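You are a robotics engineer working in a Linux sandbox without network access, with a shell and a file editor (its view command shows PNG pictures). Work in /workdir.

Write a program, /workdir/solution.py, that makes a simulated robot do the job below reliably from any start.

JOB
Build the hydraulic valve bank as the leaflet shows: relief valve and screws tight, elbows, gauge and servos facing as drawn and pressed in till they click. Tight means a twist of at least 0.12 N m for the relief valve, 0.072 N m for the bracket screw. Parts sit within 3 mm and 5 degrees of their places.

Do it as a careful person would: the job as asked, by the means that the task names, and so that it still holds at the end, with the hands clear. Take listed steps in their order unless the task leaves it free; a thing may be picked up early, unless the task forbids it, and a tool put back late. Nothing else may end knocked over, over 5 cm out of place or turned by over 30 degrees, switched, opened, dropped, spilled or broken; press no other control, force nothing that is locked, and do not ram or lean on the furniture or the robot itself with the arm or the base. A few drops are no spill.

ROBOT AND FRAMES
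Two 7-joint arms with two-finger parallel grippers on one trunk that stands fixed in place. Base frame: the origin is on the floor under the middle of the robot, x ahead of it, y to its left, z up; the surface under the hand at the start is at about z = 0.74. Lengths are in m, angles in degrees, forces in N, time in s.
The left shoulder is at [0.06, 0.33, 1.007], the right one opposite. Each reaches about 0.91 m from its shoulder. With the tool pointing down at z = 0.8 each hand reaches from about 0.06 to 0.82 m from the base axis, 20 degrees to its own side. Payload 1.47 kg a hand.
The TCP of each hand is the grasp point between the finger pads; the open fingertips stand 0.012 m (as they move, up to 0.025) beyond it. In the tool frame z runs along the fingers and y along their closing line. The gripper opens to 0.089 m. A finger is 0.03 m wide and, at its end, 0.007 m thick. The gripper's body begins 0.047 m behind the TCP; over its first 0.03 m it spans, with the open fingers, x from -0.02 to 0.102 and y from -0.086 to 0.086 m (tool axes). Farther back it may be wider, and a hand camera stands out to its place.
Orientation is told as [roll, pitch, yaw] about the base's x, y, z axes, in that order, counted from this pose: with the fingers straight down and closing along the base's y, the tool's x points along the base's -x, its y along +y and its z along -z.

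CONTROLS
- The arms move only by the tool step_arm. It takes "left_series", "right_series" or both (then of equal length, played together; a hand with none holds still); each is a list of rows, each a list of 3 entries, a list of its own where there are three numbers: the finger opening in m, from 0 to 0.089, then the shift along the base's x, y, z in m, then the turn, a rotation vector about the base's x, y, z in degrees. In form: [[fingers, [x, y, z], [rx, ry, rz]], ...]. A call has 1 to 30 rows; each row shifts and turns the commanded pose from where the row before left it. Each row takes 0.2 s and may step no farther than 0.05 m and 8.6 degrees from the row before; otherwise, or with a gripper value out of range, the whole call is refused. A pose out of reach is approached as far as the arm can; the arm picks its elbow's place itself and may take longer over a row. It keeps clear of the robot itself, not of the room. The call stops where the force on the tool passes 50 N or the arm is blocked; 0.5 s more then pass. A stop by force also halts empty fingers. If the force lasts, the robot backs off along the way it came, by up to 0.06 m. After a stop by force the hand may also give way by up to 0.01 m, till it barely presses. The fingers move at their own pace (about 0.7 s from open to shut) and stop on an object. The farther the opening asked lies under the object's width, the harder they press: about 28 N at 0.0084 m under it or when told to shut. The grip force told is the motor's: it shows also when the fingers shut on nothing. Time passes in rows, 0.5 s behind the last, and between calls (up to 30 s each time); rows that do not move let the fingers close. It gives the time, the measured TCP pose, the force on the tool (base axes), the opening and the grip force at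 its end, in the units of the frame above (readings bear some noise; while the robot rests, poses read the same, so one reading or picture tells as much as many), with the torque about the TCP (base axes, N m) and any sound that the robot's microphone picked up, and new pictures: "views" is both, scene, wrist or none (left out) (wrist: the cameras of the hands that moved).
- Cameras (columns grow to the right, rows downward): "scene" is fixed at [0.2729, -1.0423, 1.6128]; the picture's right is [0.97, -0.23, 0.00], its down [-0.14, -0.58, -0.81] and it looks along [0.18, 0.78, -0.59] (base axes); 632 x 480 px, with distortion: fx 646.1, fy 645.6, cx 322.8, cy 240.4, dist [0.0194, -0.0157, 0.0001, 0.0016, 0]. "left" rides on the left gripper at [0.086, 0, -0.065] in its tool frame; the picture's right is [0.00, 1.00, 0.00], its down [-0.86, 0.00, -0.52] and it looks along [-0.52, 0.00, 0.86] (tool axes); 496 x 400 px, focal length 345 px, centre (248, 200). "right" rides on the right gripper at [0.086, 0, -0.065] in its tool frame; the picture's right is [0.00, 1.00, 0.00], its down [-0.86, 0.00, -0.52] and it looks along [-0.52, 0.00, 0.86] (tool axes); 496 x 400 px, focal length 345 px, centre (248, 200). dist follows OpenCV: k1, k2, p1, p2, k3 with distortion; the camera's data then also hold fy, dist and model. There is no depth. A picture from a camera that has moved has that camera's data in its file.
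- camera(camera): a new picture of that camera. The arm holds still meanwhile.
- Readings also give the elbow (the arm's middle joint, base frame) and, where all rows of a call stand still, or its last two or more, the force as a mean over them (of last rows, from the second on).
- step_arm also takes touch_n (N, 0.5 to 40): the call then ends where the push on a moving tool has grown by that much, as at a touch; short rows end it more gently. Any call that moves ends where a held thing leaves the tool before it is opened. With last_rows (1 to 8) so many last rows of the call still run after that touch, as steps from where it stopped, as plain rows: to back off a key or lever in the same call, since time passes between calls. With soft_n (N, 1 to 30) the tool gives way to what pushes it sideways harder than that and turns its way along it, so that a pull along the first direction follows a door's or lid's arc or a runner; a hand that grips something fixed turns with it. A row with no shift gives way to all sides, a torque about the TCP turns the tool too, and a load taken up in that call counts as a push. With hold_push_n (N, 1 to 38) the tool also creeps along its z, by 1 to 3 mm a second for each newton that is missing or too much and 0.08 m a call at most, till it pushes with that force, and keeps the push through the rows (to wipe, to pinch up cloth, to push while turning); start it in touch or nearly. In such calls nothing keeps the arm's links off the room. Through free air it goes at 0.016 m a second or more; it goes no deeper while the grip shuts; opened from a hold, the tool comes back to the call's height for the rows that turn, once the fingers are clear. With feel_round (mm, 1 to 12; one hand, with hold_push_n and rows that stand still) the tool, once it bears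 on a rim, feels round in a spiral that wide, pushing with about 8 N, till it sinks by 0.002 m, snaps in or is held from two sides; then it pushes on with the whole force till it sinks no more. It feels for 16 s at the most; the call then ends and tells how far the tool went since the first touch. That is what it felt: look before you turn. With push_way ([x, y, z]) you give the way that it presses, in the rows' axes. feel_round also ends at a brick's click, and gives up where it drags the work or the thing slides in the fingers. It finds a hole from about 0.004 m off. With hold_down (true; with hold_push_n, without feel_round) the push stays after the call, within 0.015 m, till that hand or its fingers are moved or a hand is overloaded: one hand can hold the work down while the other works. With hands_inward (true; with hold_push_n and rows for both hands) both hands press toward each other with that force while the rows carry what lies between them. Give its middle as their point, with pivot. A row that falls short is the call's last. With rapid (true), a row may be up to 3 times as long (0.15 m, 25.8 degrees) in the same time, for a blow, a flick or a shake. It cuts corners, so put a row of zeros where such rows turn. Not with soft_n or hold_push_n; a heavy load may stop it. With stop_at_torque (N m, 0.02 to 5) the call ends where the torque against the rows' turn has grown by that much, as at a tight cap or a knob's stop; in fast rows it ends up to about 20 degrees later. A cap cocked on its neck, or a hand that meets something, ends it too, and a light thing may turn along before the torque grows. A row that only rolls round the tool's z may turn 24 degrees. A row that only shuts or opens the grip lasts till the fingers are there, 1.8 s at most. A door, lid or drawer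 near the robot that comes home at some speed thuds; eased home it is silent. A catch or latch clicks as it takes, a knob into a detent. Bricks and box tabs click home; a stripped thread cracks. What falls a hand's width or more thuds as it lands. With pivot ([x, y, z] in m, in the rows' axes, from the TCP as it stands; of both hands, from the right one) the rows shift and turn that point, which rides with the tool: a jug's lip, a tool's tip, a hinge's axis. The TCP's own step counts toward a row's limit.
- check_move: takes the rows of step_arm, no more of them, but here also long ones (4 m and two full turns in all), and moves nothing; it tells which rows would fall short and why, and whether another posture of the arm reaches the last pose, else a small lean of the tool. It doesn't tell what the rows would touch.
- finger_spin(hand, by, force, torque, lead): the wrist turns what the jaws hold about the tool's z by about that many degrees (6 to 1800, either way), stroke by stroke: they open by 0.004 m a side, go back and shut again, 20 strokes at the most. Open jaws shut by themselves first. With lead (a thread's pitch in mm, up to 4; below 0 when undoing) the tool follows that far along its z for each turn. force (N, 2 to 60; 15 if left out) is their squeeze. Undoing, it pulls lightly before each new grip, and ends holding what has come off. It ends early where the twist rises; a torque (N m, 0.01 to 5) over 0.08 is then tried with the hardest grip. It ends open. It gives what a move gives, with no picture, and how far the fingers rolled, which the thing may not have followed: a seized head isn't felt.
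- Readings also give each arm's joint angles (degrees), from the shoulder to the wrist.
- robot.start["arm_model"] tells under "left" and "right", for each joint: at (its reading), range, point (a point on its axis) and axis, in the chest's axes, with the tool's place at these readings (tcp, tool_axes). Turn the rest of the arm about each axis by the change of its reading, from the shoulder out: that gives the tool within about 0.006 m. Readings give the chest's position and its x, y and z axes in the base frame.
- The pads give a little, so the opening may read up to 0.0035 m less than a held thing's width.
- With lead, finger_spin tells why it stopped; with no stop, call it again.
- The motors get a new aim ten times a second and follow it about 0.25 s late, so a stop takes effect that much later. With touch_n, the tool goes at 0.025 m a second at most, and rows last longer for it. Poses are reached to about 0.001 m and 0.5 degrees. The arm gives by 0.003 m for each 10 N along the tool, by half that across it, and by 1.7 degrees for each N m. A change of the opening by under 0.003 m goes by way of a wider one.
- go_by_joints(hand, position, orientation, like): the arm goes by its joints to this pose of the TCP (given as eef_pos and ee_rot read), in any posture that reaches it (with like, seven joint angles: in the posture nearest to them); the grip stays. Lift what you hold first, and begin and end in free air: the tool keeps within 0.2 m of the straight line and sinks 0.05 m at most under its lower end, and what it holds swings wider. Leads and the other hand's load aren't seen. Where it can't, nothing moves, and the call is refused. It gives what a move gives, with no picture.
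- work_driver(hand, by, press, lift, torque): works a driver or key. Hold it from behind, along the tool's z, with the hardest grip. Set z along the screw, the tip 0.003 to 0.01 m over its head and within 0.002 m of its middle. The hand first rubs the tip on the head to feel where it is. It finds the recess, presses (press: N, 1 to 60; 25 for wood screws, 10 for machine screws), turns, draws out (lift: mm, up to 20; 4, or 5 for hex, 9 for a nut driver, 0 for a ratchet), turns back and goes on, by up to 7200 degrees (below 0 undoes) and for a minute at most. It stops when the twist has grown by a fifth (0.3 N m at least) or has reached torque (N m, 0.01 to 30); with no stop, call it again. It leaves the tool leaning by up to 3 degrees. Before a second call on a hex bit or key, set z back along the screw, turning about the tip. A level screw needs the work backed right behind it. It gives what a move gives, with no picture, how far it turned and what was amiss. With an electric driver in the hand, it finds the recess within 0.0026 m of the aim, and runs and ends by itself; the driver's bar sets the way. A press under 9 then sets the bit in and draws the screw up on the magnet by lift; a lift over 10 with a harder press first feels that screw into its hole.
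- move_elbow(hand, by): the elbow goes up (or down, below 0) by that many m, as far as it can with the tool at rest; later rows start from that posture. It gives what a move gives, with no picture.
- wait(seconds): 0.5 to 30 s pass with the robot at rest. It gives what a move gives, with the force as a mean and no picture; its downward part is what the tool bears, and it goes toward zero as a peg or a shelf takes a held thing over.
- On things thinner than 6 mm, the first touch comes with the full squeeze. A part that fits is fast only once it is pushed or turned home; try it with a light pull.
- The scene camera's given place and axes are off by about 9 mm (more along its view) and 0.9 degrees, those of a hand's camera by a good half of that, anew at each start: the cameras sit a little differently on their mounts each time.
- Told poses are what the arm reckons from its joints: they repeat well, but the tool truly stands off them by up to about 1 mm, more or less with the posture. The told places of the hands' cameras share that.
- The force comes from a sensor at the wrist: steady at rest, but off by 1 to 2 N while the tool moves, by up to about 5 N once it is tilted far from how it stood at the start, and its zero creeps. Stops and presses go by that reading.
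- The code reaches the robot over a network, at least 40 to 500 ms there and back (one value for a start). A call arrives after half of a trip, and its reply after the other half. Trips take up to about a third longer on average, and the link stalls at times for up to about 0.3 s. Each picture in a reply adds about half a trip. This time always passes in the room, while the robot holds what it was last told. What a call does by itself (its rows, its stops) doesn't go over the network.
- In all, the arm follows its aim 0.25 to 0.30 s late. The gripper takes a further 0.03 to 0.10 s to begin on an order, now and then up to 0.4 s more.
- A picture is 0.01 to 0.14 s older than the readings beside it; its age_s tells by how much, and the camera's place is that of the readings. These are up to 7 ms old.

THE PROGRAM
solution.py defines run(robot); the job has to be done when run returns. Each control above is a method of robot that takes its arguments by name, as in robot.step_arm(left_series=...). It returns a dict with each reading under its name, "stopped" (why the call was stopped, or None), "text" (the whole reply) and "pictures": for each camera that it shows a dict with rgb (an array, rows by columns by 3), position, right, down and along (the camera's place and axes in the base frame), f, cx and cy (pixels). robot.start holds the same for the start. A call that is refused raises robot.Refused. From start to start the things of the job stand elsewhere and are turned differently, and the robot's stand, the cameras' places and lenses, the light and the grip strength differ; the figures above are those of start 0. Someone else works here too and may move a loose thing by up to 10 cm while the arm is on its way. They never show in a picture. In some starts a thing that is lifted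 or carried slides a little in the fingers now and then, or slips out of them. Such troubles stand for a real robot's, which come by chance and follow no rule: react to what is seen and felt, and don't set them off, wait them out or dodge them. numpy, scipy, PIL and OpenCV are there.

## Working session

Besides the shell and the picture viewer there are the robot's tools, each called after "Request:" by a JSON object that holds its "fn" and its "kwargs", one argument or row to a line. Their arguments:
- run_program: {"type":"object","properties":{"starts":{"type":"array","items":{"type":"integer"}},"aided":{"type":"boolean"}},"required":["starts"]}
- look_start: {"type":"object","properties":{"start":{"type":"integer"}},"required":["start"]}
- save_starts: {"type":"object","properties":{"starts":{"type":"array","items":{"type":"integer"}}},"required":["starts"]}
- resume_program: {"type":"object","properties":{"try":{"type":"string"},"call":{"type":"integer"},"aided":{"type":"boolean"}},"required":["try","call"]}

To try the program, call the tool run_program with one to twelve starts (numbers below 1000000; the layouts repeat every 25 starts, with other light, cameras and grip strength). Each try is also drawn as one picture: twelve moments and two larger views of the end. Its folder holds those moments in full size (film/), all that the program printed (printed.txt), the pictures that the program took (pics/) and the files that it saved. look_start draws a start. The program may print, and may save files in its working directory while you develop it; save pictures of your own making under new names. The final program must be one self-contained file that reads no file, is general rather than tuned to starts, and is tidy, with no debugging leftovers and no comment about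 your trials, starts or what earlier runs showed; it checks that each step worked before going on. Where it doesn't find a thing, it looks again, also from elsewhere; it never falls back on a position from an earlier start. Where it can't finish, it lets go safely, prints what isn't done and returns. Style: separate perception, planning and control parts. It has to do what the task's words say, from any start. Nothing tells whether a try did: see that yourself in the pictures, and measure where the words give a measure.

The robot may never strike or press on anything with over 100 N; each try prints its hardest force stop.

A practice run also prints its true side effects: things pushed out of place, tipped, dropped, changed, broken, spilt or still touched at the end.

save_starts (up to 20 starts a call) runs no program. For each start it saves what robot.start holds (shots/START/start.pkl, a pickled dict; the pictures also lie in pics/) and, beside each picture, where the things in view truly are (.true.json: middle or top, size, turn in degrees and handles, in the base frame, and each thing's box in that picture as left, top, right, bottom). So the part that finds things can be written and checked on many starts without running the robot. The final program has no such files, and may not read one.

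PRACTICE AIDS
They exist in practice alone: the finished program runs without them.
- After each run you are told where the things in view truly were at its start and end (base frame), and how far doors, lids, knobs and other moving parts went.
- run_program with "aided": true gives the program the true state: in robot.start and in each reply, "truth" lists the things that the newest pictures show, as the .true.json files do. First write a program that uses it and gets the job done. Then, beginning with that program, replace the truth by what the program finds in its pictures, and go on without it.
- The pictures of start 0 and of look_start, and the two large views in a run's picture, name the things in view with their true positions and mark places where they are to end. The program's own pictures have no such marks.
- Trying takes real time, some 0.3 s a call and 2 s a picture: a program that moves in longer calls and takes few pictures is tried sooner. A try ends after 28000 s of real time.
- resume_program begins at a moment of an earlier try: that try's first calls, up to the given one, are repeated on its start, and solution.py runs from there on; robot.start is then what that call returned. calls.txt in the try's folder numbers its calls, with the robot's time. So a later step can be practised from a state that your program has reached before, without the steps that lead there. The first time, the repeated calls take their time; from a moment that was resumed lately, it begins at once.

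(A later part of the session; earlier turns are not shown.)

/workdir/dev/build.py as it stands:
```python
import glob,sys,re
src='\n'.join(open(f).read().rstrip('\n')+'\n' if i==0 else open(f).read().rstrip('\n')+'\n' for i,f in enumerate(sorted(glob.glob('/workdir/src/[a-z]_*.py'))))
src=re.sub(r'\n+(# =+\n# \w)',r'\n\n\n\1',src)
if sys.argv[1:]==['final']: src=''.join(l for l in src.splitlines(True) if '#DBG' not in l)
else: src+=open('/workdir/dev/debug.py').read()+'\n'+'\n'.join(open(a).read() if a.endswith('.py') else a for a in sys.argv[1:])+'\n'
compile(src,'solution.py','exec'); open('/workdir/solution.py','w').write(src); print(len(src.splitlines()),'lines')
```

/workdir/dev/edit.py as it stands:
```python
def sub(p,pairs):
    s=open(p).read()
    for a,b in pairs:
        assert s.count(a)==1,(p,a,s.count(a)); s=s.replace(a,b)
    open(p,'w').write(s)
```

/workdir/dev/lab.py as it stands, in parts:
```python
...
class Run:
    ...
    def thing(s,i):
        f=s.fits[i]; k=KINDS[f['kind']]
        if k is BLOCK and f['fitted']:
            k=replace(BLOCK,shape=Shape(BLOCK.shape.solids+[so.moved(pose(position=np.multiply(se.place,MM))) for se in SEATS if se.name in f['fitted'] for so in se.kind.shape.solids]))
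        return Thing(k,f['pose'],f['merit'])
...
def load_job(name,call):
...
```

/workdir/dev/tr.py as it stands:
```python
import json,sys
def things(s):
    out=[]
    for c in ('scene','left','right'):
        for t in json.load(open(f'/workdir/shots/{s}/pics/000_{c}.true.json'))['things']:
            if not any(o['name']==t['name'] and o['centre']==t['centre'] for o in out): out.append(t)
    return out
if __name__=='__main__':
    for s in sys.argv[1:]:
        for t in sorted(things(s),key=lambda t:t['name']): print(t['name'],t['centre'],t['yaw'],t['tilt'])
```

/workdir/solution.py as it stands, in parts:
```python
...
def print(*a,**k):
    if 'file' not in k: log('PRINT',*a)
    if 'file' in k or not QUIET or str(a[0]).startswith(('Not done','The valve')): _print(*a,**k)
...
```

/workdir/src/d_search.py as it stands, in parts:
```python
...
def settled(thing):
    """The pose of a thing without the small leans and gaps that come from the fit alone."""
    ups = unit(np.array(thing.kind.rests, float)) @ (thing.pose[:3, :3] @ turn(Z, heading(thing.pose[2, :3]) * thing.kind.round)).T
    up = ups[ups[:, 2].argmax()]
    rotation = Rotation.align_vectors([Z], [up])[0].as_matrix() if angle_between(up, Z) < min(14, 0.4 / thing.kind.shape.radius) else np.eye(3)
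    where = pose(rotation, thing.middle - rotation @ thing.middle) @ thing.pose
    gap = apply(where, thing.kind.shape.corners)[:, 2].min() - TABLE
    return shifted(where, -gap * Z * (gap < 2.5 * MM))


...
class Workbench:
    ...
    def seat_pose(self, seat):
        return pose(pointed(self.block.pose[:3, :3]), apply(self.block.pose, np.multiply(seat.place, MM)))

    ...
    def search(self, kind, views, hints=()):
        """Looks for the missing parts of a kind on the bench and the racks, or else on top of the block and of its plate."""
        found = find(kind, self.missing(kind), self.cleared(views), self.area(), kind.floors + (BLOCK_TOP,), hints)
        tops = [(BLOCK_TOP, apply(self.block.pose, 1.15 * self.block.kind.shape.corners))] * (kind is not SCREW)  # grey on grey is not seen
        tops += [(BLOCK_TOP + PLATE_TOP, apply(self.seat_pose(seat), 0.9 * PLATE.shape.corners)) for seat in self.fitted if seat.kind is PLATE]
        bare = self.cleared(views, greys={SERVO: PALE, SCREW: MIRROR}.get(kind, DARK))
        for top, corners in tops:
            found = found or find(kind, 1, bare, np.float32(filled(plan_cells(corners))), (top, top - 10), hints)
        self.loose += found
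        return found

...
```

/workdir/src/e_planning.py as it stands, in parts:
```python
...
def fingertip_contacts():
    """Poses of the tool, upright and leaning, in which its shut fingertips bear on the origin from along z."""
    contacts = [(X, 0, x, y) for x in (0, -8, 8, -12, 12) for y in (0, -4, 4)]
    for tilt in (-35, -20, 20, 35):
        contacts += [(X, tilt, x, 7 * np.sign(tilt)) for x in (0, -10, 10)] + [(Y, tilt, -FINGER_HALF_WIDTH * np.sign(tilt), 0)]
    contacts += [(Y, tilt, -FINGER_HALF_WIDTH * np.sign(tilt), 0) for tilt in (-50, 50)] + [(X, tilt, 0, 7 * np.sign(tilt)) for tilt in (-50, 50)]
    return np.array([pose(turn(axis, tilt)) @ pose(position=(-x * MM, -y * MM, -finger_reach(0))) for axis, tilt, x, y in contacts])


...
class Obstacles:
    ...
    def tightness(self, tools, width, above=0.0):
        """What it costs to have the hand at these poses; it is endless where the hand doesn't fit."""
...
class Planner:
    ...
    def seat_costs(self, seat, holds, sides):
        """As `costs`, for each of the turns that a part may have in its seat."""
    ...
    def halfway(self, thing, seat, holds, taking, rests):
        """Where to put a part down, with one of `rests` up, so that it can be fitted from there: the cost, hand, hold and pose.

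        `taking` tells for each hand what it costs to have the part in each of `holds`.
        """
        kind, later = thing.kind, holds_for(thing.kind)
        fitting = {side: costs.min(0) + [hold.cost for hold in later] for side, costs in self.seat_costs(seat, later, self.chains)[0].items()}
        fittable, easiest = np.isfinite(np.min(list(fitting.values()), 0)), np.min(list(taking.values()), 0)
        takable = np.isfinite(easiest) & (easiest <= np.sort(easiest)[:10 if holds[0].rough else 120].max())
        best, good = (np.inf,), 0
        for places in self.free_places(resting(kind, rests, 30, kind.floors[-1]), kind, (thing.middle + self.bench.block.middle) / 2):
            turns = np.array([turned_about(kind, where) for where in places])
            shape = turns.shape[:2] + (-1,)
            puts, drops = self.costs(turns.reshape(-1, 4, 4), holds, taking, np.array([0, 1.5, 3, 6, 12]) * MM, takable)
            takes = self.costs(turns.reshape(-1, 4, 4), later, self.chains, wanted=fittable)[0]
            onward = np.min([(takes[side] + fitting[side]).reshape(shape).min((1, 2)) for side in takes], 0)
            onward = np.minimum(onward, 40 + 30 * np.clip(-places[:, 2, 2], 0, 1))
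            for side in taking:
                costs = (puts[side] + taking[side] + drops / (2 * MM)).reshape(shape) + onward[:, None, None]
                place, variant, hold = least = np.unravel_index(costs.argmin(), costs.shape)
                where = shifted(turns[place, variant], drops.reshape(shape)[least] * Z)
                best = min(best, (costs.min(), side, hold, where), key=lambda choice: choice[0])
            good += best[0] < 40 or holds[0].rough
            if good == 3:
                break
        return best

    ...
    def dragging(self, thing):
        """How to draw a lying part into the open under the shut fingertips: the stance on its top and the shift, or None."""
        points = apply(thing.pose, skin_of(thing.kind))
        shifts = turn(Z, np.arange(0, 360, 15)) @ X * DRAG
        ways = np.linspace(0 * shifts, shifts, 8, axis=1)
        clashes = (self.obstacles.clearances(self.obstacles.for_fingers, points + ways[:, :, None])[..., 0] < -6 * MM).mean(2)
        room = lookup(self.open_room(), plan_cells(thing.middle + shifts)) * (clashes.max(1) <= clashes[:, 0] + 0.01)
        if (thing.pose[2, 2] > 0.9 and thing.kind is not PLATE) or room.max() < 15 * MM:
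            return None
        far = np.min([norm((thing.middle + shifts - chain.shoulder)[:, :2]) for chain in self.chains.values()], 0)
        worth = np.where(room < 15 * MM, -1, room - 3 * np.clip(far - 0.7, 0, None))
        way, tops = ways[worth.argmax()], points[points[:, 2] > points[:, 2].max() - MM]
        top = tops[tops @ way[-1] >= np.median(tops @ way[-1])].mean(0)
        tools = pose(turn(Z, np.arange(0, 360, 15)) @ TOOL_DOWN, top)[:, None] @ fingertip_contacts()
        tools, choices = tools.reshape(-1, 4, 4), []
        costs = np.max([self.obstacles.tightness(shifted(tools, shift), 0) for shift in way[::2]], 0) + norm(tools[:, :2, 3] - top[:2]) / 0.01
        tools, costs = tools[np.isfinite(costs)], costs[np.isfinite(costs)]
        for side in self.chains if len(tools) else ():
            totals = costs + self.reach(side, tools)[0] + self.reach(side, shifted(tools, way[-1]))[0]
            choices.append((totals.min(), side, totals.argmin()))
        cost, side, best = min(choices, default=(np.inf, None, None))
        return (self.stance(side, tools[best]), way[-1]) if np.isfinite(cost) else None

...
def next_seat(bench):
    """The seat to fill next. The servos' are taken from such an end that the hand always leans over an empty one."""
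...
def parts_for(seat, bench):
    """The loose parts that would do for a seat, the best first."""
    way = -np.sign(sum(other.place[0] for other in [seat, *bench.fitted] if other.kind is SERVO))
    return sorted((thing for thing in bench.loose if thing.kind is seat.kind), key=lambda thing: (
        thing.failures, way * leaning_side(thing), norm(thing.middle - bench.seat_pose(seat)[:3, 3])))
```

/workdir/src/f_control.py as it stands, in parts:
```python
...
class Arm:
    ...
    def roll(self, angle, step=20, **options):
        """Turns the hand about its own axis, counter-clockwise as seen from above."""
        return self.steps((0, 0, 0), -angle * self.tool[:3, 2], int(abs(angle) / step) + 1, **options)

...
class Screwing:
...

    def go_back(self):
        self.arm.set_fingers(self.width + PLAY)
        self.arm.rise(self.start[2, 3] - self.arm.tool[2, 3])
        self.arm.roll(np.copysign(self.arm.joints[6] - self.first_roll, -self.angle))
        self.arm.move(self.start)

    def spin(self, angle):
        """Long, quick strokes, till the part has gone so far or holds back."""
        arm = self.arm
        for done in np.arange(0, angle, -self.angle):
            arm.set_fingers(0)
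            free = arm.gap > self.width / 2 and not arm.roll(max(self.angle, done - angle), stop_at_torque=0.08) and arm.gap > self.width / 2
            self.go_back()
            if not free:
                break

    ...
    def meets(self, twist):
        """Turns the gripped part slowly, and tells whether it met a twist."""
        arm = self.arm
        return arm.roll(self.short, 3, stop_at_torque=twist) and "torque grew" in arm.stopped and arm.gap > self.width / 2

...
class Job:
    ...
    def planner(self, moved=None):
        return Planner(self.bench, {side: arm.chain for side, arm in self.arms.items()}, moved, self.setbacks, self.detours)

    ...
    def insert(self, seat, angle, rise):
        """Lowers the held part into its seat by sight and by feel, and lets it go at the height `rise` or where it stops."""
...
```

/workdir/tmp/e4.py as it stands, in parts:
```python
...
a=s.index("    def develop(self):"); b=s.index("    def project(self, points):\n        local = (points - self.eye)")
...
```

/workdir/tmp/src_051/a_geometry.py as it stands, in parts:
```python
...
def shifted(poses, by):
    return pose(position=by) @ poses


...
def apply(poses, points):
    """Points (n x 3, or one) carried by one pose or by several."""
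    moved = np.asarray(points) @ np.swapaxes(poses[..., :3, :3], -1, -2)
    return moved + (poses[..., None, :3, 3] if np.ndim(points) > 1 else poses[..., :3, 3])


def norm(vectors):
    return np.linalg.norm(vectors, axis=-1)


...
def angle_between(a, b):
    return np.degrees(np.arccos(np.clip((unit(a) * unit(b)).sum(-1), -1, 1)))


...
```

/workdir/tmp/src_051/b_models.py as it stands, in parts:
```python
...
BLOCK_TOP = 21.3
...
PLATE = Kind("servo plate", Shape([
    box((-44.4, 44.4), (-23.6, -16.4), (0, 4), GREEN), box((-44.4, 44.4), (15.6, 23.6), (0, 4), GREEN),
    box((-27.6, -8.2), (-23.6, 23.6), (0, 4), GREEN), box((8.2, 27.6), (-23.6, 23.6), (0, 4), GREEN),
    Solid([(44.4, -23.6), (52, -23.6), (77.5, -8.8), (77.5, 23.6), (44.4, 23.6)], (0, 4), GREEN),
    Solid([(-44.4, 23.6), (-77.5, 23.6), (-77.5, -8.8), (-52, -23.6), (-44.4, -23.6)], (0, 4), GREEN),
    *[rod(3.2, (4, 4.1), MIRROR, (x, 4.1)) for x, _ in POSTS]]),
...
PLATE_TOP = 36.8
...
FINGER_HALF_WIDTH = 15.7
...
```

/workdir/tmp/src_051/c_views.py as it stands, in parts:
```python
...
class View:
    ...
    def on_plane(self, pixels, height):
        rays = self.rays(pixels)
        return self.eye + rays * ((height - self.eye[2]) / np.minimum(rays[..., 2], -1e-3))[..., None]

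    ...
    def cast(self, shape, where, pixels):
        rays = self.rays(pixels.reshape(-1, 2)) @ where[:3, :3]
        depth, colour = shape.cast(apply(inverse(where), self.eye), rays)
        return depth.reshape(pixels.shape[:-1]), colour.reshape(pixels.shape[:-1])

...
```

View /workdir/tmp/a.png

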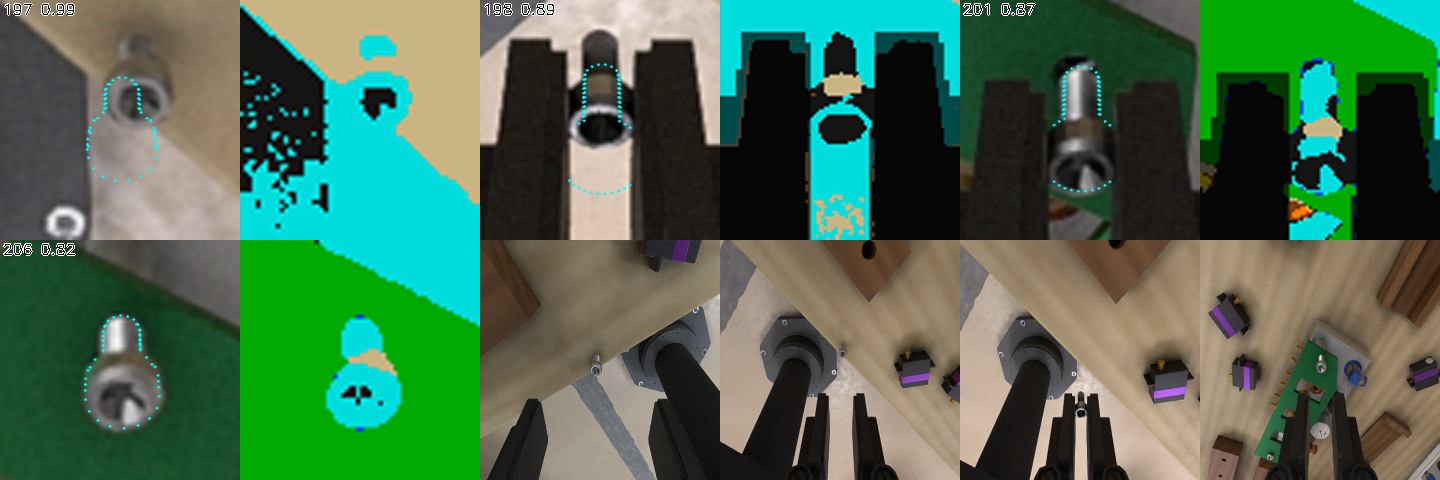

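```bash
cd /workdir && sed -n '/^class LowScrewing/,/^class Job/p' src/f_control.py && cat src/c_views.py
```

```text
class LowScrewing(Screwing):
    """Strokes for a bracket screw. The fingertips only hold its head firmly where they touch the plate."""

    HEAD, LEAD = 4 * MM, 0.8 * MM
    LEANING, CAUGHT = 7 * MM, 4 * MM  # a head over the one is askew; under the other, the thread has taken

    def __init__(self, arm, width, angle):
        arm.touch_down(3)
        self.plate = arm.tool[2, 3] - finger_reach(arm.gap)
        arm.rise(1.5 * MM)
        super().__init__(arm, width, angle)

    def head_height(self):
        """How far the head stands over the plate, as the shut fingertips feel it."""
        arm = self.arm
        arm.rise(15 * MM)
        arm.set_fingers(0)
        arm.touch_down(3)
        height = arm.tool[2, 3] - finger_reach(0) - self.plate - self.HEAD
        arm.rise(2 * MM)
        return height

    def run_down(self):
        for highest in [self.LEANING] * 2 + [self.CAUGHT] * 5:
            height = self.head_height()
            if height > highest:
                raise Askew("the screw has not found its hole")
            self.go_back()
            if height < MM:
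                for _ in np.arange(-110, height / self.LEAD * 360, -2 * self.short):
                    self.resists(0.04)
                return
            self.spin(800 if height > self.CAUGHT else height / self.LEAD * 360 + 270)
        raise Mishap("the screw does not go down")

    def resists(self, twist):
        """One tightening stroke. The pads slip on so small a head before it comes to harm, and draw it tighter as they do."""
        self.arm.touch_down(3)
        self.arm.grip(self.width)
        met = self.meets(twist)
        self.arm.roll(self.short, 3)
        self.go_back()
        return met


class Job:
# ======================================================================================
# Perception
# ======================================================================================

# Each material's log(red/green), log(green/blue) and log(brightness) against the bench's: mean, spread, share.
PALETTE = (
    (BENCH, (0.00, -0.01, 0.07), (0.023, 0.040, 0.13), 10.5),
    (BENCH, (0.03, 0.03, -0.19), (0.023, 0.038, 0.25), 1.8),
    (WOOD, (0.14, 0.08, -0.43), (0.037, 0.076, 0.33), 0.5),
    (WOOD, (0.20, 0.15, -0.39), (0.033, 0.062, 0.17), 0.9),
    (WOOD, (0.22, 0.24, -0.92), (0.039, 0.074, 0.34), 0.6),
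    (BRASS, (0.09, 0.35, -0.02), (0.062, 0.194, 0.30), 0.2),
    (BRASS, (0.18, 0.68, -0.36), (0.034, 0.148, 0.21), 0.5),
    (BRASS, (0.25, 0.99, -0.53), (0.041, 0.209, 0.25), 0.3),
    (ORANGE, (0.54, 0.70, -0.65), (0.033, 0.128, 0.25), 0.4),
    (ORANGE, (0.45, 0.42, -0.36), (0.044, 0.112, 0.22), 0.6),
    (RED, (0.80, -0.18, -0.68), (0.135, 0.044, 0.17), 0.3),
    (RED, (1.05, -0.11, -0.90), (0.104, 0.046, 0.12), 0.6),
    (RED, (0.82, 0.10, -1.23), (0.158, 0.109, 0.31), 0.2),
    (BLUE, (-0.16, -0.45, -0.55), (0.133, 0.267, 0.53), 0.1),
    (BLUE, (-0.48, -0.80, -0.40), (0.091, 0.061, 0.15), 0.9),
    (PURPLE, (0.58, -1.11, -1.04), (0.060, 0.060, 0.27), 0.8),
    (PURPLE, (0.41, -0.80, -0.88), (0.176, 0.227, 0.49), 0.2),
    (GREEN, (-0.54, 0.18, -0.31), (0.239, 0.195, 0.29), 0.2),
    (GREEN, (-1.01, 0.35, -0.33), (0.072, 0.043, 0.15), 0.8),
    (DARK, (0.02, -0.07, -1.13), (0.055, 0.164, 0.29), 0.6),
    (DARK, (-0.08, -0.24, -0.90), (0.030, 0.045, 0.20), 1.4),
    (PALE, (-0.10, -0.24, 0.29), (0.020, 0.033, 0.20), 1.9),
    (PALE, (-0.07, -0.17, -0.27), (0.028, 0.041, 0.33), 0.3),
    (GREY, (-0.09, -0.25, -0.45), (0.030, 0.045, 0.13), 0.5))
TINT_STEPS = (0.008, 0.016, 0.05)
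SUREST = 3.0
FAR = 9.0


def sample(image, pixels):
    """Values of an image between its pixels."""
    flat = pixels.reshape(len(pixels), -1, 2).astype(np.float32)
    values = cv2.remap(np.float32(image), flat, None, cv2.INTER_LINEAR, borderMode=cv2.BORDER_REPLICATE)
    return values.reshape(pixels.shape[:-1] + image.shape[2:])


def lookup(image, pixels):
    """Values of an image at the nearest pixels; the border stands for all beyond it."""
    u = np.clip(np.rint(pixels[..., 0]), 0, image.shape[1] - 1).astype(int)
    v = np.clip(np.rint(pixels[..., 1]), 0, image.shape[0] - 1).astype(int)
    return image[v, u]


def log_colour(rgb, scale=1.0):
    logs = np.log(rgb / scale + 0.06)
    return np.stack([logs[..., 0] - logs[..., 1], logs[..., 1] - logs[..., 2], logs[..., 1]], -1)


def material_odds(tints):
    """For each tint, the log odds of each material, and the likeliest material."""
    weights = np.full((MIRROR + 1, len(tints)), 1e-6)
    for material, mean, width, share in PALETTE:
        weights[material] += share / np.prod(width) * (1 + (((tints - mean) / width) ** 2).sum(-1) / 8) ** -5.5
    total, greys = weights.sum(0), weights[DARK:MIRROR].sum(0)
    weights[[DARK, PALE]] += weights[GREY]
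    likeliest = weights[:GREY].argmax(0)
    weights[GREY] = greys
    odds = np.log(weights / (np.maximum(total - weights, 0) + 0.02))
    odds[GREY] += 2
    odds[STEEL], odds[MIRROR] = np.maximum(odds[PALE], 0), 0
    return np.clip(odds.T, -SUREST, SUREST), likeliest


class Camera:
    """A hand camera: how it truly sits on its mount, and how the bench looks to it."""

    def __init__(self):
        self.mount = np.zeros(6)
        self.bench = np.float32([160, 136, 100])

    def learn_bench(self, views):
        """Takes the yellowest of the common colours for the bench's."""
        rgb = cv2.resize(np.vstack([view.rgb[:280] for view in views]).astype(np.float32), None, None, 0.25, 0.25, cv2.INTER_AREA)
        rgb = rgb[(rgb.min(2) > 35) & (rgb.max(2) < 250)]
        tints, bins = np.log(rgb[:, :2] / rgb[:, 1:]), np.arange(-0.3, 0.9, 0.01)
        counts = cv2.GaussianBlur(np.histogram2d(*tints.T, bins=(bins, bins))[0], (0, 0), 1.5)
        peaks = (counts == cv2.dilate(counts, np.ones((5, 5)))) & (counts > 0.03 * counts.max())
        common = bins[np.argwhere(peaks)] + 0.005
        tint = common[np.argmax(common @ [-1.2, 1] + 0.02 * np.log(counts[peaks]))]
        self.bench = np.median(rgb[norm(tints - tint) < 0.03], 0)

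    @staticmethod
    def finger_edges(gap):
        """Points on the sharp edges of both fingers, and the edges' directions, in the tool frame."""
        edges = (((-14.7, 0, -25), (-14.7, 0, -4), 10), ((-11, 0, 0), (11, 0, 0), 10),
                 ((15.7, 3, -0.75), (15.7, 6, -0.75), 5), ((15.7, 7, -2), (15.7, 7, -9), 6))
        points = np.vstack([np.linspace(a, b, n) for a, b, n in edges]) * MM + [0, gap / 2, finger_reach(gap)]
        ways = np.vstack([np.tile(unit(np.subtract(b, a)), (n, 1)) for a, b, n in edges])
        return np.vstack([points, points * [1, -1, 1]]), np.vstack([ways, ways * [-1, 1, -1]])

    def calibrate(self, views):
        """Finds the mount's error from where the fingers show in pictures at several openings."""
        def project(view, points, mount):
            local = (points - CAMERA_PLACE - mount[:3]) @ CAMERA_AXES @ Rotation.from_rotvec(mount[3:]).as_matrix()
            return local[..., :2] / local[..., 2:] * view.focal + view.centre

        def edges(view, mount):
            points, ways = self.finger_edges(view.gap)
            pixels = project(view, points, mount)
            return points, pixels, unit(project(view, points + 1e-4 * ways, mount) - pixels)[:, ::-1] * [1, -1]

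        def measure(view, reach):
            points, pixels, out = edges(view, self.mount)
            grey, steps, out = view.rgb.mean(2), np.arange(-reach, reach + 0.1, 0.25), out[:, None]
            line = pixels[:, None] + steps[:, None] * out
            rise = sample(grey, line + 0.75 * out) - sample(grey, line - 0.75 * out)
            rise *= sample(grey, line - 2.5 * out) < 0.6 * sample(grey, line + 2.5 * out)
            weight = np.clip(rise - 0.6 * rise.max(1, keepdims=True), 1e-9, None)
            found = pixels + out[:, 0] * (weight @ steps / weight.sum(1))[:, None]
            return view, points, found, out[:, 0] * (rise.max(1, keepdims=True) > 6)

        def misses(mount):
            return np.concatenate([((project(view, points, mount) - found) * out).sum(1)
                                   for view, points, found, out in measured] + [mount[3:] * 120])

        shifts = np.array(list(itertools.product(np.arange(-15, 16) * MM, repeat=3)))
        contrast = 0
        for view in views:
            grey = np.log(cv2.GaussianBlur(view.rgb.mean(2), (0, 0), 1.5) + 10)
            points, _, out = edges(view, np.zeros(6))
            pixels = project(view, points - shifts[:, None], np.zeros(6))
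            contrast += np.clip(sample(grey, pixels + 3 * out) - sample(grey, pixels - 3 * out), -0.5, 0.5).sum(1)
        self.mount = np.r_[shifts[contrast.argmax()], 0, 0, 0]
        for reach in (5, 3, 2.5):
            measured = [measure(view, reach) for view in views]
            self.mount = least_squares(misses, self.mount, x_scale=MM, loss="soft_l1", f_scale=0.4).x


class View:
    """One picture of a hand camera. Depths are counted along the camera's axis."""

    def __init__(self, camera, picture, tool, gap):
        self.camera, self.tool, self.gap = camera, tool, gap
        self.rgb = np.asarray(picture["rgb"], np.uint8)
        self.told_axes = np.transpose([picture["right"], picture["down"], picture["along"]])
        self.focal, self.centre = picture["f"], np.array([picture["cx"], picture["cy"]]) - 0.5
        self.size = np.array(self.rgb.shape[1::-1])

    def develop(self):
        """Places the view by the camera's calibration, and gives each pixel its row in a table of tints."""
        self.eye = apply(self.tool, CAMERA_PLACE + self.camera.mount[:3])
        self.axes = self.told_axes @ Rotation.from_rotvec(self.camera.mount[3:]).as_matrix()
        self.free = np.pad(np.full(self.size[::-1] - 4, FAR, np.float32), 2)
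        self.free = self.behind(Shape(finger_solids(self.gap)), self.tool).free
        tints = self.tints().reshape(-1, 3)
        _, first, rows = np.unique(np.rint(tints / TINT_STEPS) @ [1, 1e3, 1e6], return_index=True, return_inverse=True)
        self.rows = rows.reshape(self.size[::-1]).astype(np.min_scalar_type(len(first)))
        odds, materials = material_odds(tints[first])
        # The last row is for pixels that are explained already.
        self.odds = np.vstack([odds, np.r_[np.full(MIRROR, -SUREST / 2), 0]]).astype(np.float16)
        self.materials = np.uint8(np.r_[materials, MIRROR])
        self.yellow = np.r_[tints[first, 1] - tints[first, 0] > -0.05, False]
        return self

    def tints(self):
        """The colour of each pixel, reckoned against the bench nearby."""
        def spread(image):
            small = cv2.resize(image, None, fx=0.125, fy=0.125, interpolation=cv2.INTER_AREA)
            return cv2.resize(cv2.GaussianBlur(small, (0, 0), 4), tuple(self.size))

        rgb = cv2.GaussianBlur(np.float32(self.rgb), (0, 0), 0.6)
        colour = log_colour(rgb, self.camera.bench)
        like_bench = np.exp(-(colour[..., 0] / 0.06) ** 2 - (colour[..., 1] / 0.1) ** 2) * (self.free == FAR)
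        level = rgb[..., 1] / self.camera.bench[1]
        usual = ((like_bench * level).sum() + 500) / (like_bench.sum() + 500)
        light = (spread(like_bench * level) + 0.03 * usual) / (spread(like_bench) + 0.03)
        return log_colour(rgb, self.camera.bench * np.float32(np.maximum(light, 0.75 * usual))[..., None])

    def copy(self):
        view = copy.copy(self)
        view.rows = self.rows.copy()
        return view

    def shows(self, materials):
        return np.isin(self.materials, materials)[self.rows]

    def chance(self, colour):
        return (1 / (1 + np.exp(-1.5 * np.float32(self.odds[:, colour]))))[self.rows]

    def odds_at(self, pixels, colours):
        return self.odds[lookup(self.rows, pixels), colours]

    def project(self, points):
        local = (points - self.eye) @ self.axes
        depth = np.maximum(local[..., 2], 1e-3)
        return local[..., :2] / depth[..., None] * self.focal + self.centre, depth

    def rays(self, pixels):
        return (pixels - self.centre) / self.focal @ self.axes[:, :2].T + self.axes[:, 2]

    def on_plane(self, pixels, height):
        rays = self.rays(pixels)
        return self.eye + rays * ((height - self.eye[2]) / np.minimum(rays[..., 2], -1e-3))[..., None]

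    def sees(self, points):
        pixels, depth = self.project(points)
        return depth < lookup(self.free, pixels)

    def cast(self, shape, where, pixels):
        rays = self.rays(pixels.reshape(-1, 2)) @ where[:3, :3]
        depth, colour = shape.cast(apply(inverse(where), self.eye), rays)
        return depth.reshape(pixels.shape[:-1]), colour.reshape(pixels.shape[:-1])

    def frame(self, shape, where):
        """The corners of the pixel box round a body."""
        pixels = self.project(apply(where, shape.corners))[0]
        return np.clip([pixels.min(0) - 2, pixels.max(0) + 3], 0, self.size).astype(int)

    def behind(self, shape, where):
        """This view with all that a body hides left out."""
        view = copy.copy(self)
        (left, top), (right, bottom) = self.frame(shape, where)
        if right > left and bottom > top:
            depth = self.cast(shape, where, np.mgrid[left:right:2, top:bottom:2].T + 0.5)[0]
            depth = cv2.erode(np.minimum(depth, FAR).repeat(2, 0).repeat(2, 1), np.ones((3, 3)))[:bottom - top, :right - left]
            view.free = self.free.copy()
            view.free[top:bottom, left:right] = np.minimum(self.free[top:bottom, left:right], depth)
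        return view

    def drawing(self, shape, where, border):
        """A body's colours in the pixels round it, and those pixels."""
        low, high = self.frame(shape, where)
        (left, top), (right, bottom) = np.maximum(low - border, 0), np.minimum(high + border, self.size)
        stride = 1 + int(np.sqrt((right - left) * (bottom - top) / 12000))
        depth, colour = (layer.repeat(stride, 0).repeat(stride, 1)[:bottom - top, :right - left] for layer in
                         self.cast(shape, where, np.mgrid[left:right:stride, top:bottom:stride].T + (stride - 1) / 2))
        return colour, np.s_[top:bottom, left:right]

    def surroundings(self, shape, where):
        """The materials that show just outside a body's outline."""
        width = int(np.clip(max(2.5 * MM, shape.radius / 14) * self.focal / self.project(apply(where, shape.middle))[1], 3, 12))
        colour, window = self.drawing(shape, where, width)
        apart = cv2.distanceTransform(np.uint8(colour == NOTHING), cv2.DIST_L2, 3)
        return self.materials[self.rows[window]][(apart > width / 3) & (apart <= width) & (self.free[window] == FAR)]

    def paint_out(self, shape, where, greys=DARK):
        """Makes the pixels that a body explains count for nothing else: those of its own colours, and the greys from `greys` on."""
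        colour, window = self.drawing(shape, where, 5)
        shown = self.materials[self.rows[window]]
        for own in np.unique(colour[colour != NOTHING]):
            near = cv2.dilate(np.uint8(colour == own), np.ones((9, 9))) > 0
            self.rows[window][near & ((shown == own) | (shown >= (DARK if own == GREY else greys)))] = len(self.materials) - 1

    def match(self, shape, where, shifts=np.zeros((1, 3)), grain=20):
        """For each shift of a body, the summed odds of its colours and the area in sight, in square mm."""
        middle = apply(where, shape.middle)
        centre, distance = self.project(middle)
        pixels = self.project(apply(where, shape.corners))[0]
        (left, top), (right, bottom) = pixels.min(0), pixels.max(0)
        step = np.sqrt((right - left) * (bottom - top)) / grain
        pixels = np.mgrid[left + step / 2:right:step, top + step / 2:bottom:step].reshape(2, -1).T
        depth, colour = self.cast(shape, where, pixels)
        telling = (colour != NOTHING) & (colour != MIRROR)
        moved, farther = self.project(middle + shifts)
        pixels = pixels[telling] + (moved - centre)[:, None]
        seen = depth[telling] + (farther - distance)[:, None] < lookup(self.free, pixels)
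        area = (step * distance / self.focal / MM) ** 2
        return (self.odds_at(pixels, colour[telling]) * seen).sum(1, np.float32) * area, seen.sum(1) * area

    def edge_offsets(self, shape, where, reach):
        """Points on a body's outlines, their normals in the picture, and how far off the picture has them.

        With a reach (pixels) the materials' odds tell; without, the nearest step in colour does.
        """
        distance = self.project(apply(where, shape.middle))[1]
        spacing = max(2.5 * distance / self.focal, shape.radius / 14)
        points, ways = shape.outline(apply(inverse(where), self.eye), spacing)
        points, ways = apply(where, points), ways @ where[:3, :3].T
        pixels, depth = self.project(points)
        normals = unit(self.project(points + 1e-4 * ways)[0] - pixels)[:, ::-1] * [1, -1]
        beside = pixels[:, None] + np.array([[-0.5], [0.5]]) * normals[:, None]
        nearest, colours = self.cast(shape, where, beside)
        keep = (colours[:, 0] != colours[:, 1]) & (nearest.min(1) > depth - 4.5 * MM)
        keep &= lookup(self.free, pixels[:, None] + np.array([[-2], [2]]) * normals[:, None]).min(1) > depth - 2 * MM
        points, pixels, normals, depth = points[keep], pixels[keep], normals[keep], depth[keep]
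        if not len(points):
            return points, normals, depth, depth

        def line(steps):
            return pixels[:, None] + steps[:, None] * normals[:, None]

        if reach:
            stride = max(1, reach / 4)
            steps = np.arange(-4, 5)
            colours = self.cast(shape, where, line(np.arange(-8.5, 9) * stride))[1]
            colours[colours == NOTHING] = MIRROR
            spots = line(np.arange(-4.5, 5) * stride)
            seen = lookup(self.free, spots) > depth[:, None] - 2 * MM
            score = np.transpose([(self.odds_at(spots, colours[:, 4 - k:14 - k]) * seen).sum(1, np.float32) for k in steps])
            chance = np.exp((score - score.max(1, keepdims=True)) / 2)
            chance /= chance.sum(1, keepdims=True)
            offset = chance @ steps
            doubt = chance @ steps ** 2 - offset ** 2
            return points, normals, offset * stride, np.clip(1 / (doubt + 0.5) - 0.14, 0, None) / stride ** 2
        steps = np.arange(-2.5, 2.6, 0.5)
        profile = sample(self.rgb, line(np.arange(-3, 3.1, 0.5)))
        slopes = profile[:, 2:] - profile[:, :-2]
        slope = (slopes * unit(slopes[:, 3:-3].sum(1))[:, None]).sum(2)
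        peak = (slope * np.exp(-(steps / 3) ** 2)).max(1)
        chance = np.clip(slope * np.exp(-(steps / 4) ** 2) - 0.55 * peak[:, None], 1e-9, None)
        return points, normals, chance @ steps / chance.sum(1), 3 * peak ** 2 / (peak ** 2 + 200)


def refine(shape, where, views, play, axes=np.eye(3), reaches=(6, 4, 4, 0, 0, 0)):
    """Draws a body's outlines onto the pictures.

    `play` tells how far it may be off along the columns of `axes` (mm) and about them (degrees).
    """
    stiffness = 1 / np.r_[np.multiply(play[:3], MM), np.radians(play[3:])] ** 2
    total = np.zeros(6)
    for reach in reaches:
        pivot = apply(where, shape.middle)
        rows, offsets, weights = [], [], []
        for view in views:
            points, normals, offset, weight = view.edge_offsets(shape, where, reach)
            pixels, depth = view.project(points)
            slant = -((pixels - view.centre) * normals).sum(1)
            pull = np.c_[normals * view.focal, slant] @ view.axes.T / depth[:, None]
            rows.append(np.c_[pull @ axes, np.cross(points - pivot, pull) @ axes])
            offsets.append(offset)
            weights.append(weight * 0.25)
        rows, offsets, weights = np.vstack(rows), np.concatenate(offsets), np.concatenate(weights)
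        step, trust = np.zeros(6), 1
        for _ in range(4):
            weighted = rows.T * weights * trust
            step = np.linalg.solve(weighted @ rows + np.diag(stiffness), weighted @ offsets - stiffness * total)
            trust = 1 / (1 + ((rows @ step - offsets) / (reach / 3 or 0.6)) ** 2)
        total += step
        rotation = Rotation.from_rotvec(axes @ step[3:]).as_matrix()
        where = pose(rotation, pivot + axes @ step[:3] - rotation @ pivot) @ where
    return where


def search(shape, poses, views, shifts, keep):
    """The poses, each at its best shift, that explain the pictures best."""
    scores = np.array([sum(view.match(shape, where, shifts)[0] for view in views) for where in poses])
    return [shifted(poses[i], shifts[scores[i].argmax()]) for i in np.argsort(-scores.max(1))[:keep]]
```

```bash
cd /workdir && for f in runs/04[5689]_*/log.txt runs/05*_*/log.txt; do grep -o "STROKE head_height [-0-9.]*\|STROKE __init__ 0.009" $f | awk '/init/{printf "\n"} /head/{printf "%s ", $3}'; done | awk 'NF>2 || $2>0.9' | head -20; echo; for f in runs/04[5689]_*/log.txt runs/05*_*/log.txt; do grep -o "STROKE head_height [-0-9.]*\|STROKE __init__ 0.009" $f | awk '/init/{printf "\n"} /head/{printf "%s ", $3}'; done | wc -l; python dev/build.py final && python -m pyflakes solution.py; grep -n -i "debug\|start [0-9]\|trial\|TODO\|earlier run" solution.py; wc -l solution.py; awk 'length>140' solution.py | wc -l
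```

```text
4.63 2.53 -0.07 
4.63 3.23 -0.07 
4.53 2.03 -0.17 
4.53 3.43 1.93 0.03 
4.23 3.03 -0.17 
4.53 3.13 -0.07 
4.43 2.43 -0.27 
4.63 3.73 3.23 -0.07 
4.33 2.53 -0.57 
4.43 2.73 -0.27 
4.63 3.63 1.93 0.03 
4.43 3.03 2.43 -0.17 
4.63 2.13 -0.27 
4.63 2.23 -0.27 
4.53 2.23 0.03 
4.63 3.53 -0.07 
4.43 1.73 -0.27 
4.33 3.53 -0.37 
5.03 5.03 4.93 5.03 5.03 5.03 
4.93 2.53 0.03 

112
2208 lines
2208 solution.py
6
python3.13: No module named pyflakes
```

```bash
cd /workdir && rm -rf tmp/src_053 && cp -r src tmp/src_053 && python - <<'EOF'
import ast,re,collections
s=open('solution.py').read(); t=ast.parse(s)
words=collections.Counter(re.findall(r'[A-Za-z_]\w*',s))
defs=set()
for n in ast.walk(t):
    if isinstance(n,(ast.FunctionDef,ast.ClassDef)): defs.add(n.name)
    if isinstance(n,ast.Name) and isinstance(n.ctx,ast.Store): defs.add(n.id)
    if isinstance(n,ast.Attribute) and isinstance(n.ctx,ast.Store): defs.add(n.attr)
print([d for d in defs if words[d]<2])
for f in ast.walk(t):
    if isinstance(f,ast.FunctionDef):
        st={n.id for n in ast.walk(f) if isinstance(n,ast.Name) and isinstance(n.ctx,ast.Store)}|{a.arg for a in f.args.args}
        ld={n.id for n in ast.walk(f) if isinstance(n,ast.Name) and isinstance(n.ctx,ast.Load)}
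        u=st-ld-{'_','self'}
        if u: print(f.name,u)
EOF
awk 'length>140{print FILENAME": "FNR": "length}' src/*.py; python -c "import solution; print('ok')"
```

```text
['on_plane']
drawing {'depth'}
src/d_search.py: 176: 143
src/d_search.py: 364: 143
src/e_planning.py: 110: 146
src/e_planning.py: 358: 142
src/e_planning.py: 421: 142
src/f_control.py: 194: 141
ok
```

```bash
cd /workdir && grep -n "\.on_plane(" dev/*.py tmp/*.py | head -3; cat > tmp/e.py <<'EOF'
import sys; sys.path.insert(0,'dev')
from edit import sub
sub('src/c_views.py',[
('''    def on_plane(self, pixels, height):
        rays = self.rays(pixels)
        return self.eye + rays * ((height - self.eye[2]) / np.minimum(rays[..., 2], -1e-3))[..., None]

''',''),
('''        depth, colour = (layer.repeat(stride, 0).repeat(stride, 1)[:bottom - top, :right - left] for layer in
                         self.cast(shape, where, np.mgrid[left:right:stride, top:bottom:stride].T + (stride - 1) / 2))
        return colour, np.s_[top:bottom, left:right]
''','''        colour = self.cast(shape, where, np.mgrid[left:right:stride, top:bottom:stride].T + (stride - 1) / 2)[1]
        return colour.repeat(stride, 0).repeat(stride, 1)[:bottom - top, :right - left], np.s_[top:bottom, left:right]
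'''),
])
sub('src/d_search.py',[
('''    rotation = Rotation.align_vectors([Z], [up])[0].as_matrix() if angle_between(up, Z) < min(14, 0.4 / thing.kind.shape.radius) else np.eye(3)
''','''    slight = angle_between(up, Z) < min(14, 0.4 / thing.kind.shape.radius)
    rotation = Rotation.align_vectors([Z], [up])[0].as_matrix() if slight else np.eye(3)
'''),
('''        tops += [(BLOCK_TOP + PLATE_TOP, apply(self.seat_pose(seat), 0.9 * PLATE.shape.corners)) for seat in self.fitted if seat.kind is PLATE]
''','''        tops += [(BLOCK_TOP + PLATE_TOP, apply(self.seat_pose(seat), 0.9 * PLATE.shape.corners))
                 for seat in self.fitted if seat.kind is PLATE]
'''),
])
sub('src/e_planning.py',[
('''    for tilt in (-35, -20, 20, 35):
        contacts += [(X, tilt, x, 7 * np.sign(tilt)) for x in (0, -10, 10)] + [(Y, tilt, -FINGER_HALF_WIDTH * np.sign(tilt), 0)]
    contacts += [(Y, tilt, -FINGER_HALF_WIDTH * np.sign(tilt), 0) for tilt in (-50, 50)] + [(X, tilt, 0, 7 * np.sign(tilt)) for tilt in (-50, 50)]
''','''    for tilt in (-35, -20, 20, 35, -50, 50):
        contacts += [(X, tilt, x, 7 * np.sign(tilt)) for x in (0, -10, 10)] + [(Y, tilt, -FINGER_HALF_WIDTH * np.sign(tilt), 0)]
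'''),
('''        fitting = {side: costs.min(0) + [hold.cost for hold in later] for side, costs in self.seat_costs(seat, later, self.chains)[0].items()}
''','''        fitting = {side: costs.min(0) + [hold.cost for hold in later]
                   for side, costs in self.seat_costs(seat, later, self.chains)[0].items()}
'''),
('''        costs = np.max([self.obstacles.tightness(shifted(tools, shift), 0) for shift in way[::2]], 0) + norm(tools[:, :2, 3] - top[:2]) / 0.01
''','''        costs = np.max([self.obstacles.tightness(shifted(tools, shift), 0) for shift in way[::2]], 0)
        costs += norm(tools[:, :2, 3] - top[:2]) / 0.01
'''),
])
sub('src/f_control.py',[
('''            free = arm.gap > self.width / 2 and not arm.roll(max(self.angle, done - angle), stop_at_torque=0.08) and arm.gap > self.width / 2
''','''            free = self.gripped() and not arm.roll(max(self.angle, done - angle), stop_at_torque=0.08) and self.gripped()
'''),
('''    def go_back(self):
''','''    def gripped(self):
        return self.arm.gap > self.width / 2

    def go_back(self):
'''),
('''"torque grew" in arm.stopped and arm.gap > self.width / 2''','''"torque grew" in arm.stopped and self.gripped()'''),
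])
EOF
python tmp/e.py && python dev/build.py "MOST_STEPS=28" && python dev/findtest.py 0 2 2>&1 | tail -6 && cat > tmp/p7.py <<'EOF'
exec(open('dev/lab.py').read())
job=load_job('052_133',1399); job.detours=0
seat=next_seat(job.bench); part=parts_for(seat,job.bench)[0]
d=job.planner(part).dragging(part); print(d[0].side,d[0].tool[:3,3],d[1])
EOF
python tmp/p7.py; python dev/build.py final; python -c "import solution; print('ok')"
```

```text
2359 lines
  File "/workdir/dev/findtest.py", line 8, in <module>
    cams,V,T=survey(s); vs=[v.develop() for h in V for v in V[h]]; t0=time.time(); out=[]; FITS.clear()
             ~~~~~~^^^
  File "<string>", line 33, in survey
  File "<string>", line 9, in rawlog
IndexError: list index out of range
right [ 0.51 -0.12  0.77] [ 0.02 -0.03  0.  ]
2209 lines
ok
```

```bash
cd /workdir && sed -n 1,8p dev/findtest.py | cut -c1-200; sed -n 5,12p dev/lab.py | cut -c1-200; sed -n 28,36p dev/lab.py | cut -c1-200
```

```text
exec(open('dev/lab.py').read())
NAMES={BLOCK:'valve block',PLATE:'servo plate',SERVO:'valve servo',RED_ELBOW:'red elbow',BLUE_ELBOW:'blue elbow',GAUGE:'pressure gauge',RELIEF:'relief valve',SPOOL:'valve spool',COUPLING:'shaft coupli
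_fit=fit_at; FITS=[]
def fit_at(*a):
    FITS.append(_fit(*a)); return FITS[-1]
IMS=[]
for s in [int(a) for a in sys.argv[1:]] or STARTS:
    cams,V,T=survey(s); vs=[v.develop() for h in V for v in V[h]]; t0=time.time(); out=[]; FITS.clear()
for f in sorted(glob.glob('/workdir/src/[a-z]_*.py')): exec(compile(open(f).read(),f,'exec'))
np.set_printoptions(precision=2,suppress=True,linewidth=170)
STARTS=[0,4,8,11,12,13,14,15,16,17,19,20,23,24]
def rawlog(s):
    L=pickle.load(open(glob.glob(f'/workdir/runs/02[12]_start{s}/log.pkl')[0],'rb'))
    for l in L: l['pic']['rgb']=cv2.imdecode(l['pic']['rgb'],1)
    return L
def load7():
def classes(v):
    im=PAL[v.materials[v.rows]]; im[v.free<FAR]//=3; return im

def survey(s):
    """calibrated cameras and (undeveloped) survey views, plus truth"""
    L=rawlog(s); cams={h:Camera() for h in ('left','right')}; V={h:[] for h in cams}; T=[]
    for h in cams:
        ls=[l for l in L if l['hand']==h]
        vs=[View(cams[h],l['pic'],l['tcp'],l['gap']) for l in ls]
```

```bash
cd /workdir && python dev/findtest.py 0 12 2>&1 | tail -6 | cut -c1-260; python dev/build.py final
```

```text
0 24s blo:0.94/0.45 sta:0.63 pla:0.85 ser:0.83,0.78,0.74 elb:0.75(e6,t0) elb:0.67 cou:0.85,0.84,0.81 val:0.78 gau:0.89,n-0 spo:0.85,0.84,0.74 scr:0.67,0.58/0.52
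12 19s blo:0.93/0.33 sta:0.79 pla:0.89 ser:0.85,0.85,0.81 elb:0.74 elb:0.68 cou:0.85,0.85,0.75 val:0.82 gau:0.91,n1/0.32 spo:0.88,0.88,0.86/0.32 scr:0.60,0.58/0.45
2209 lines
```

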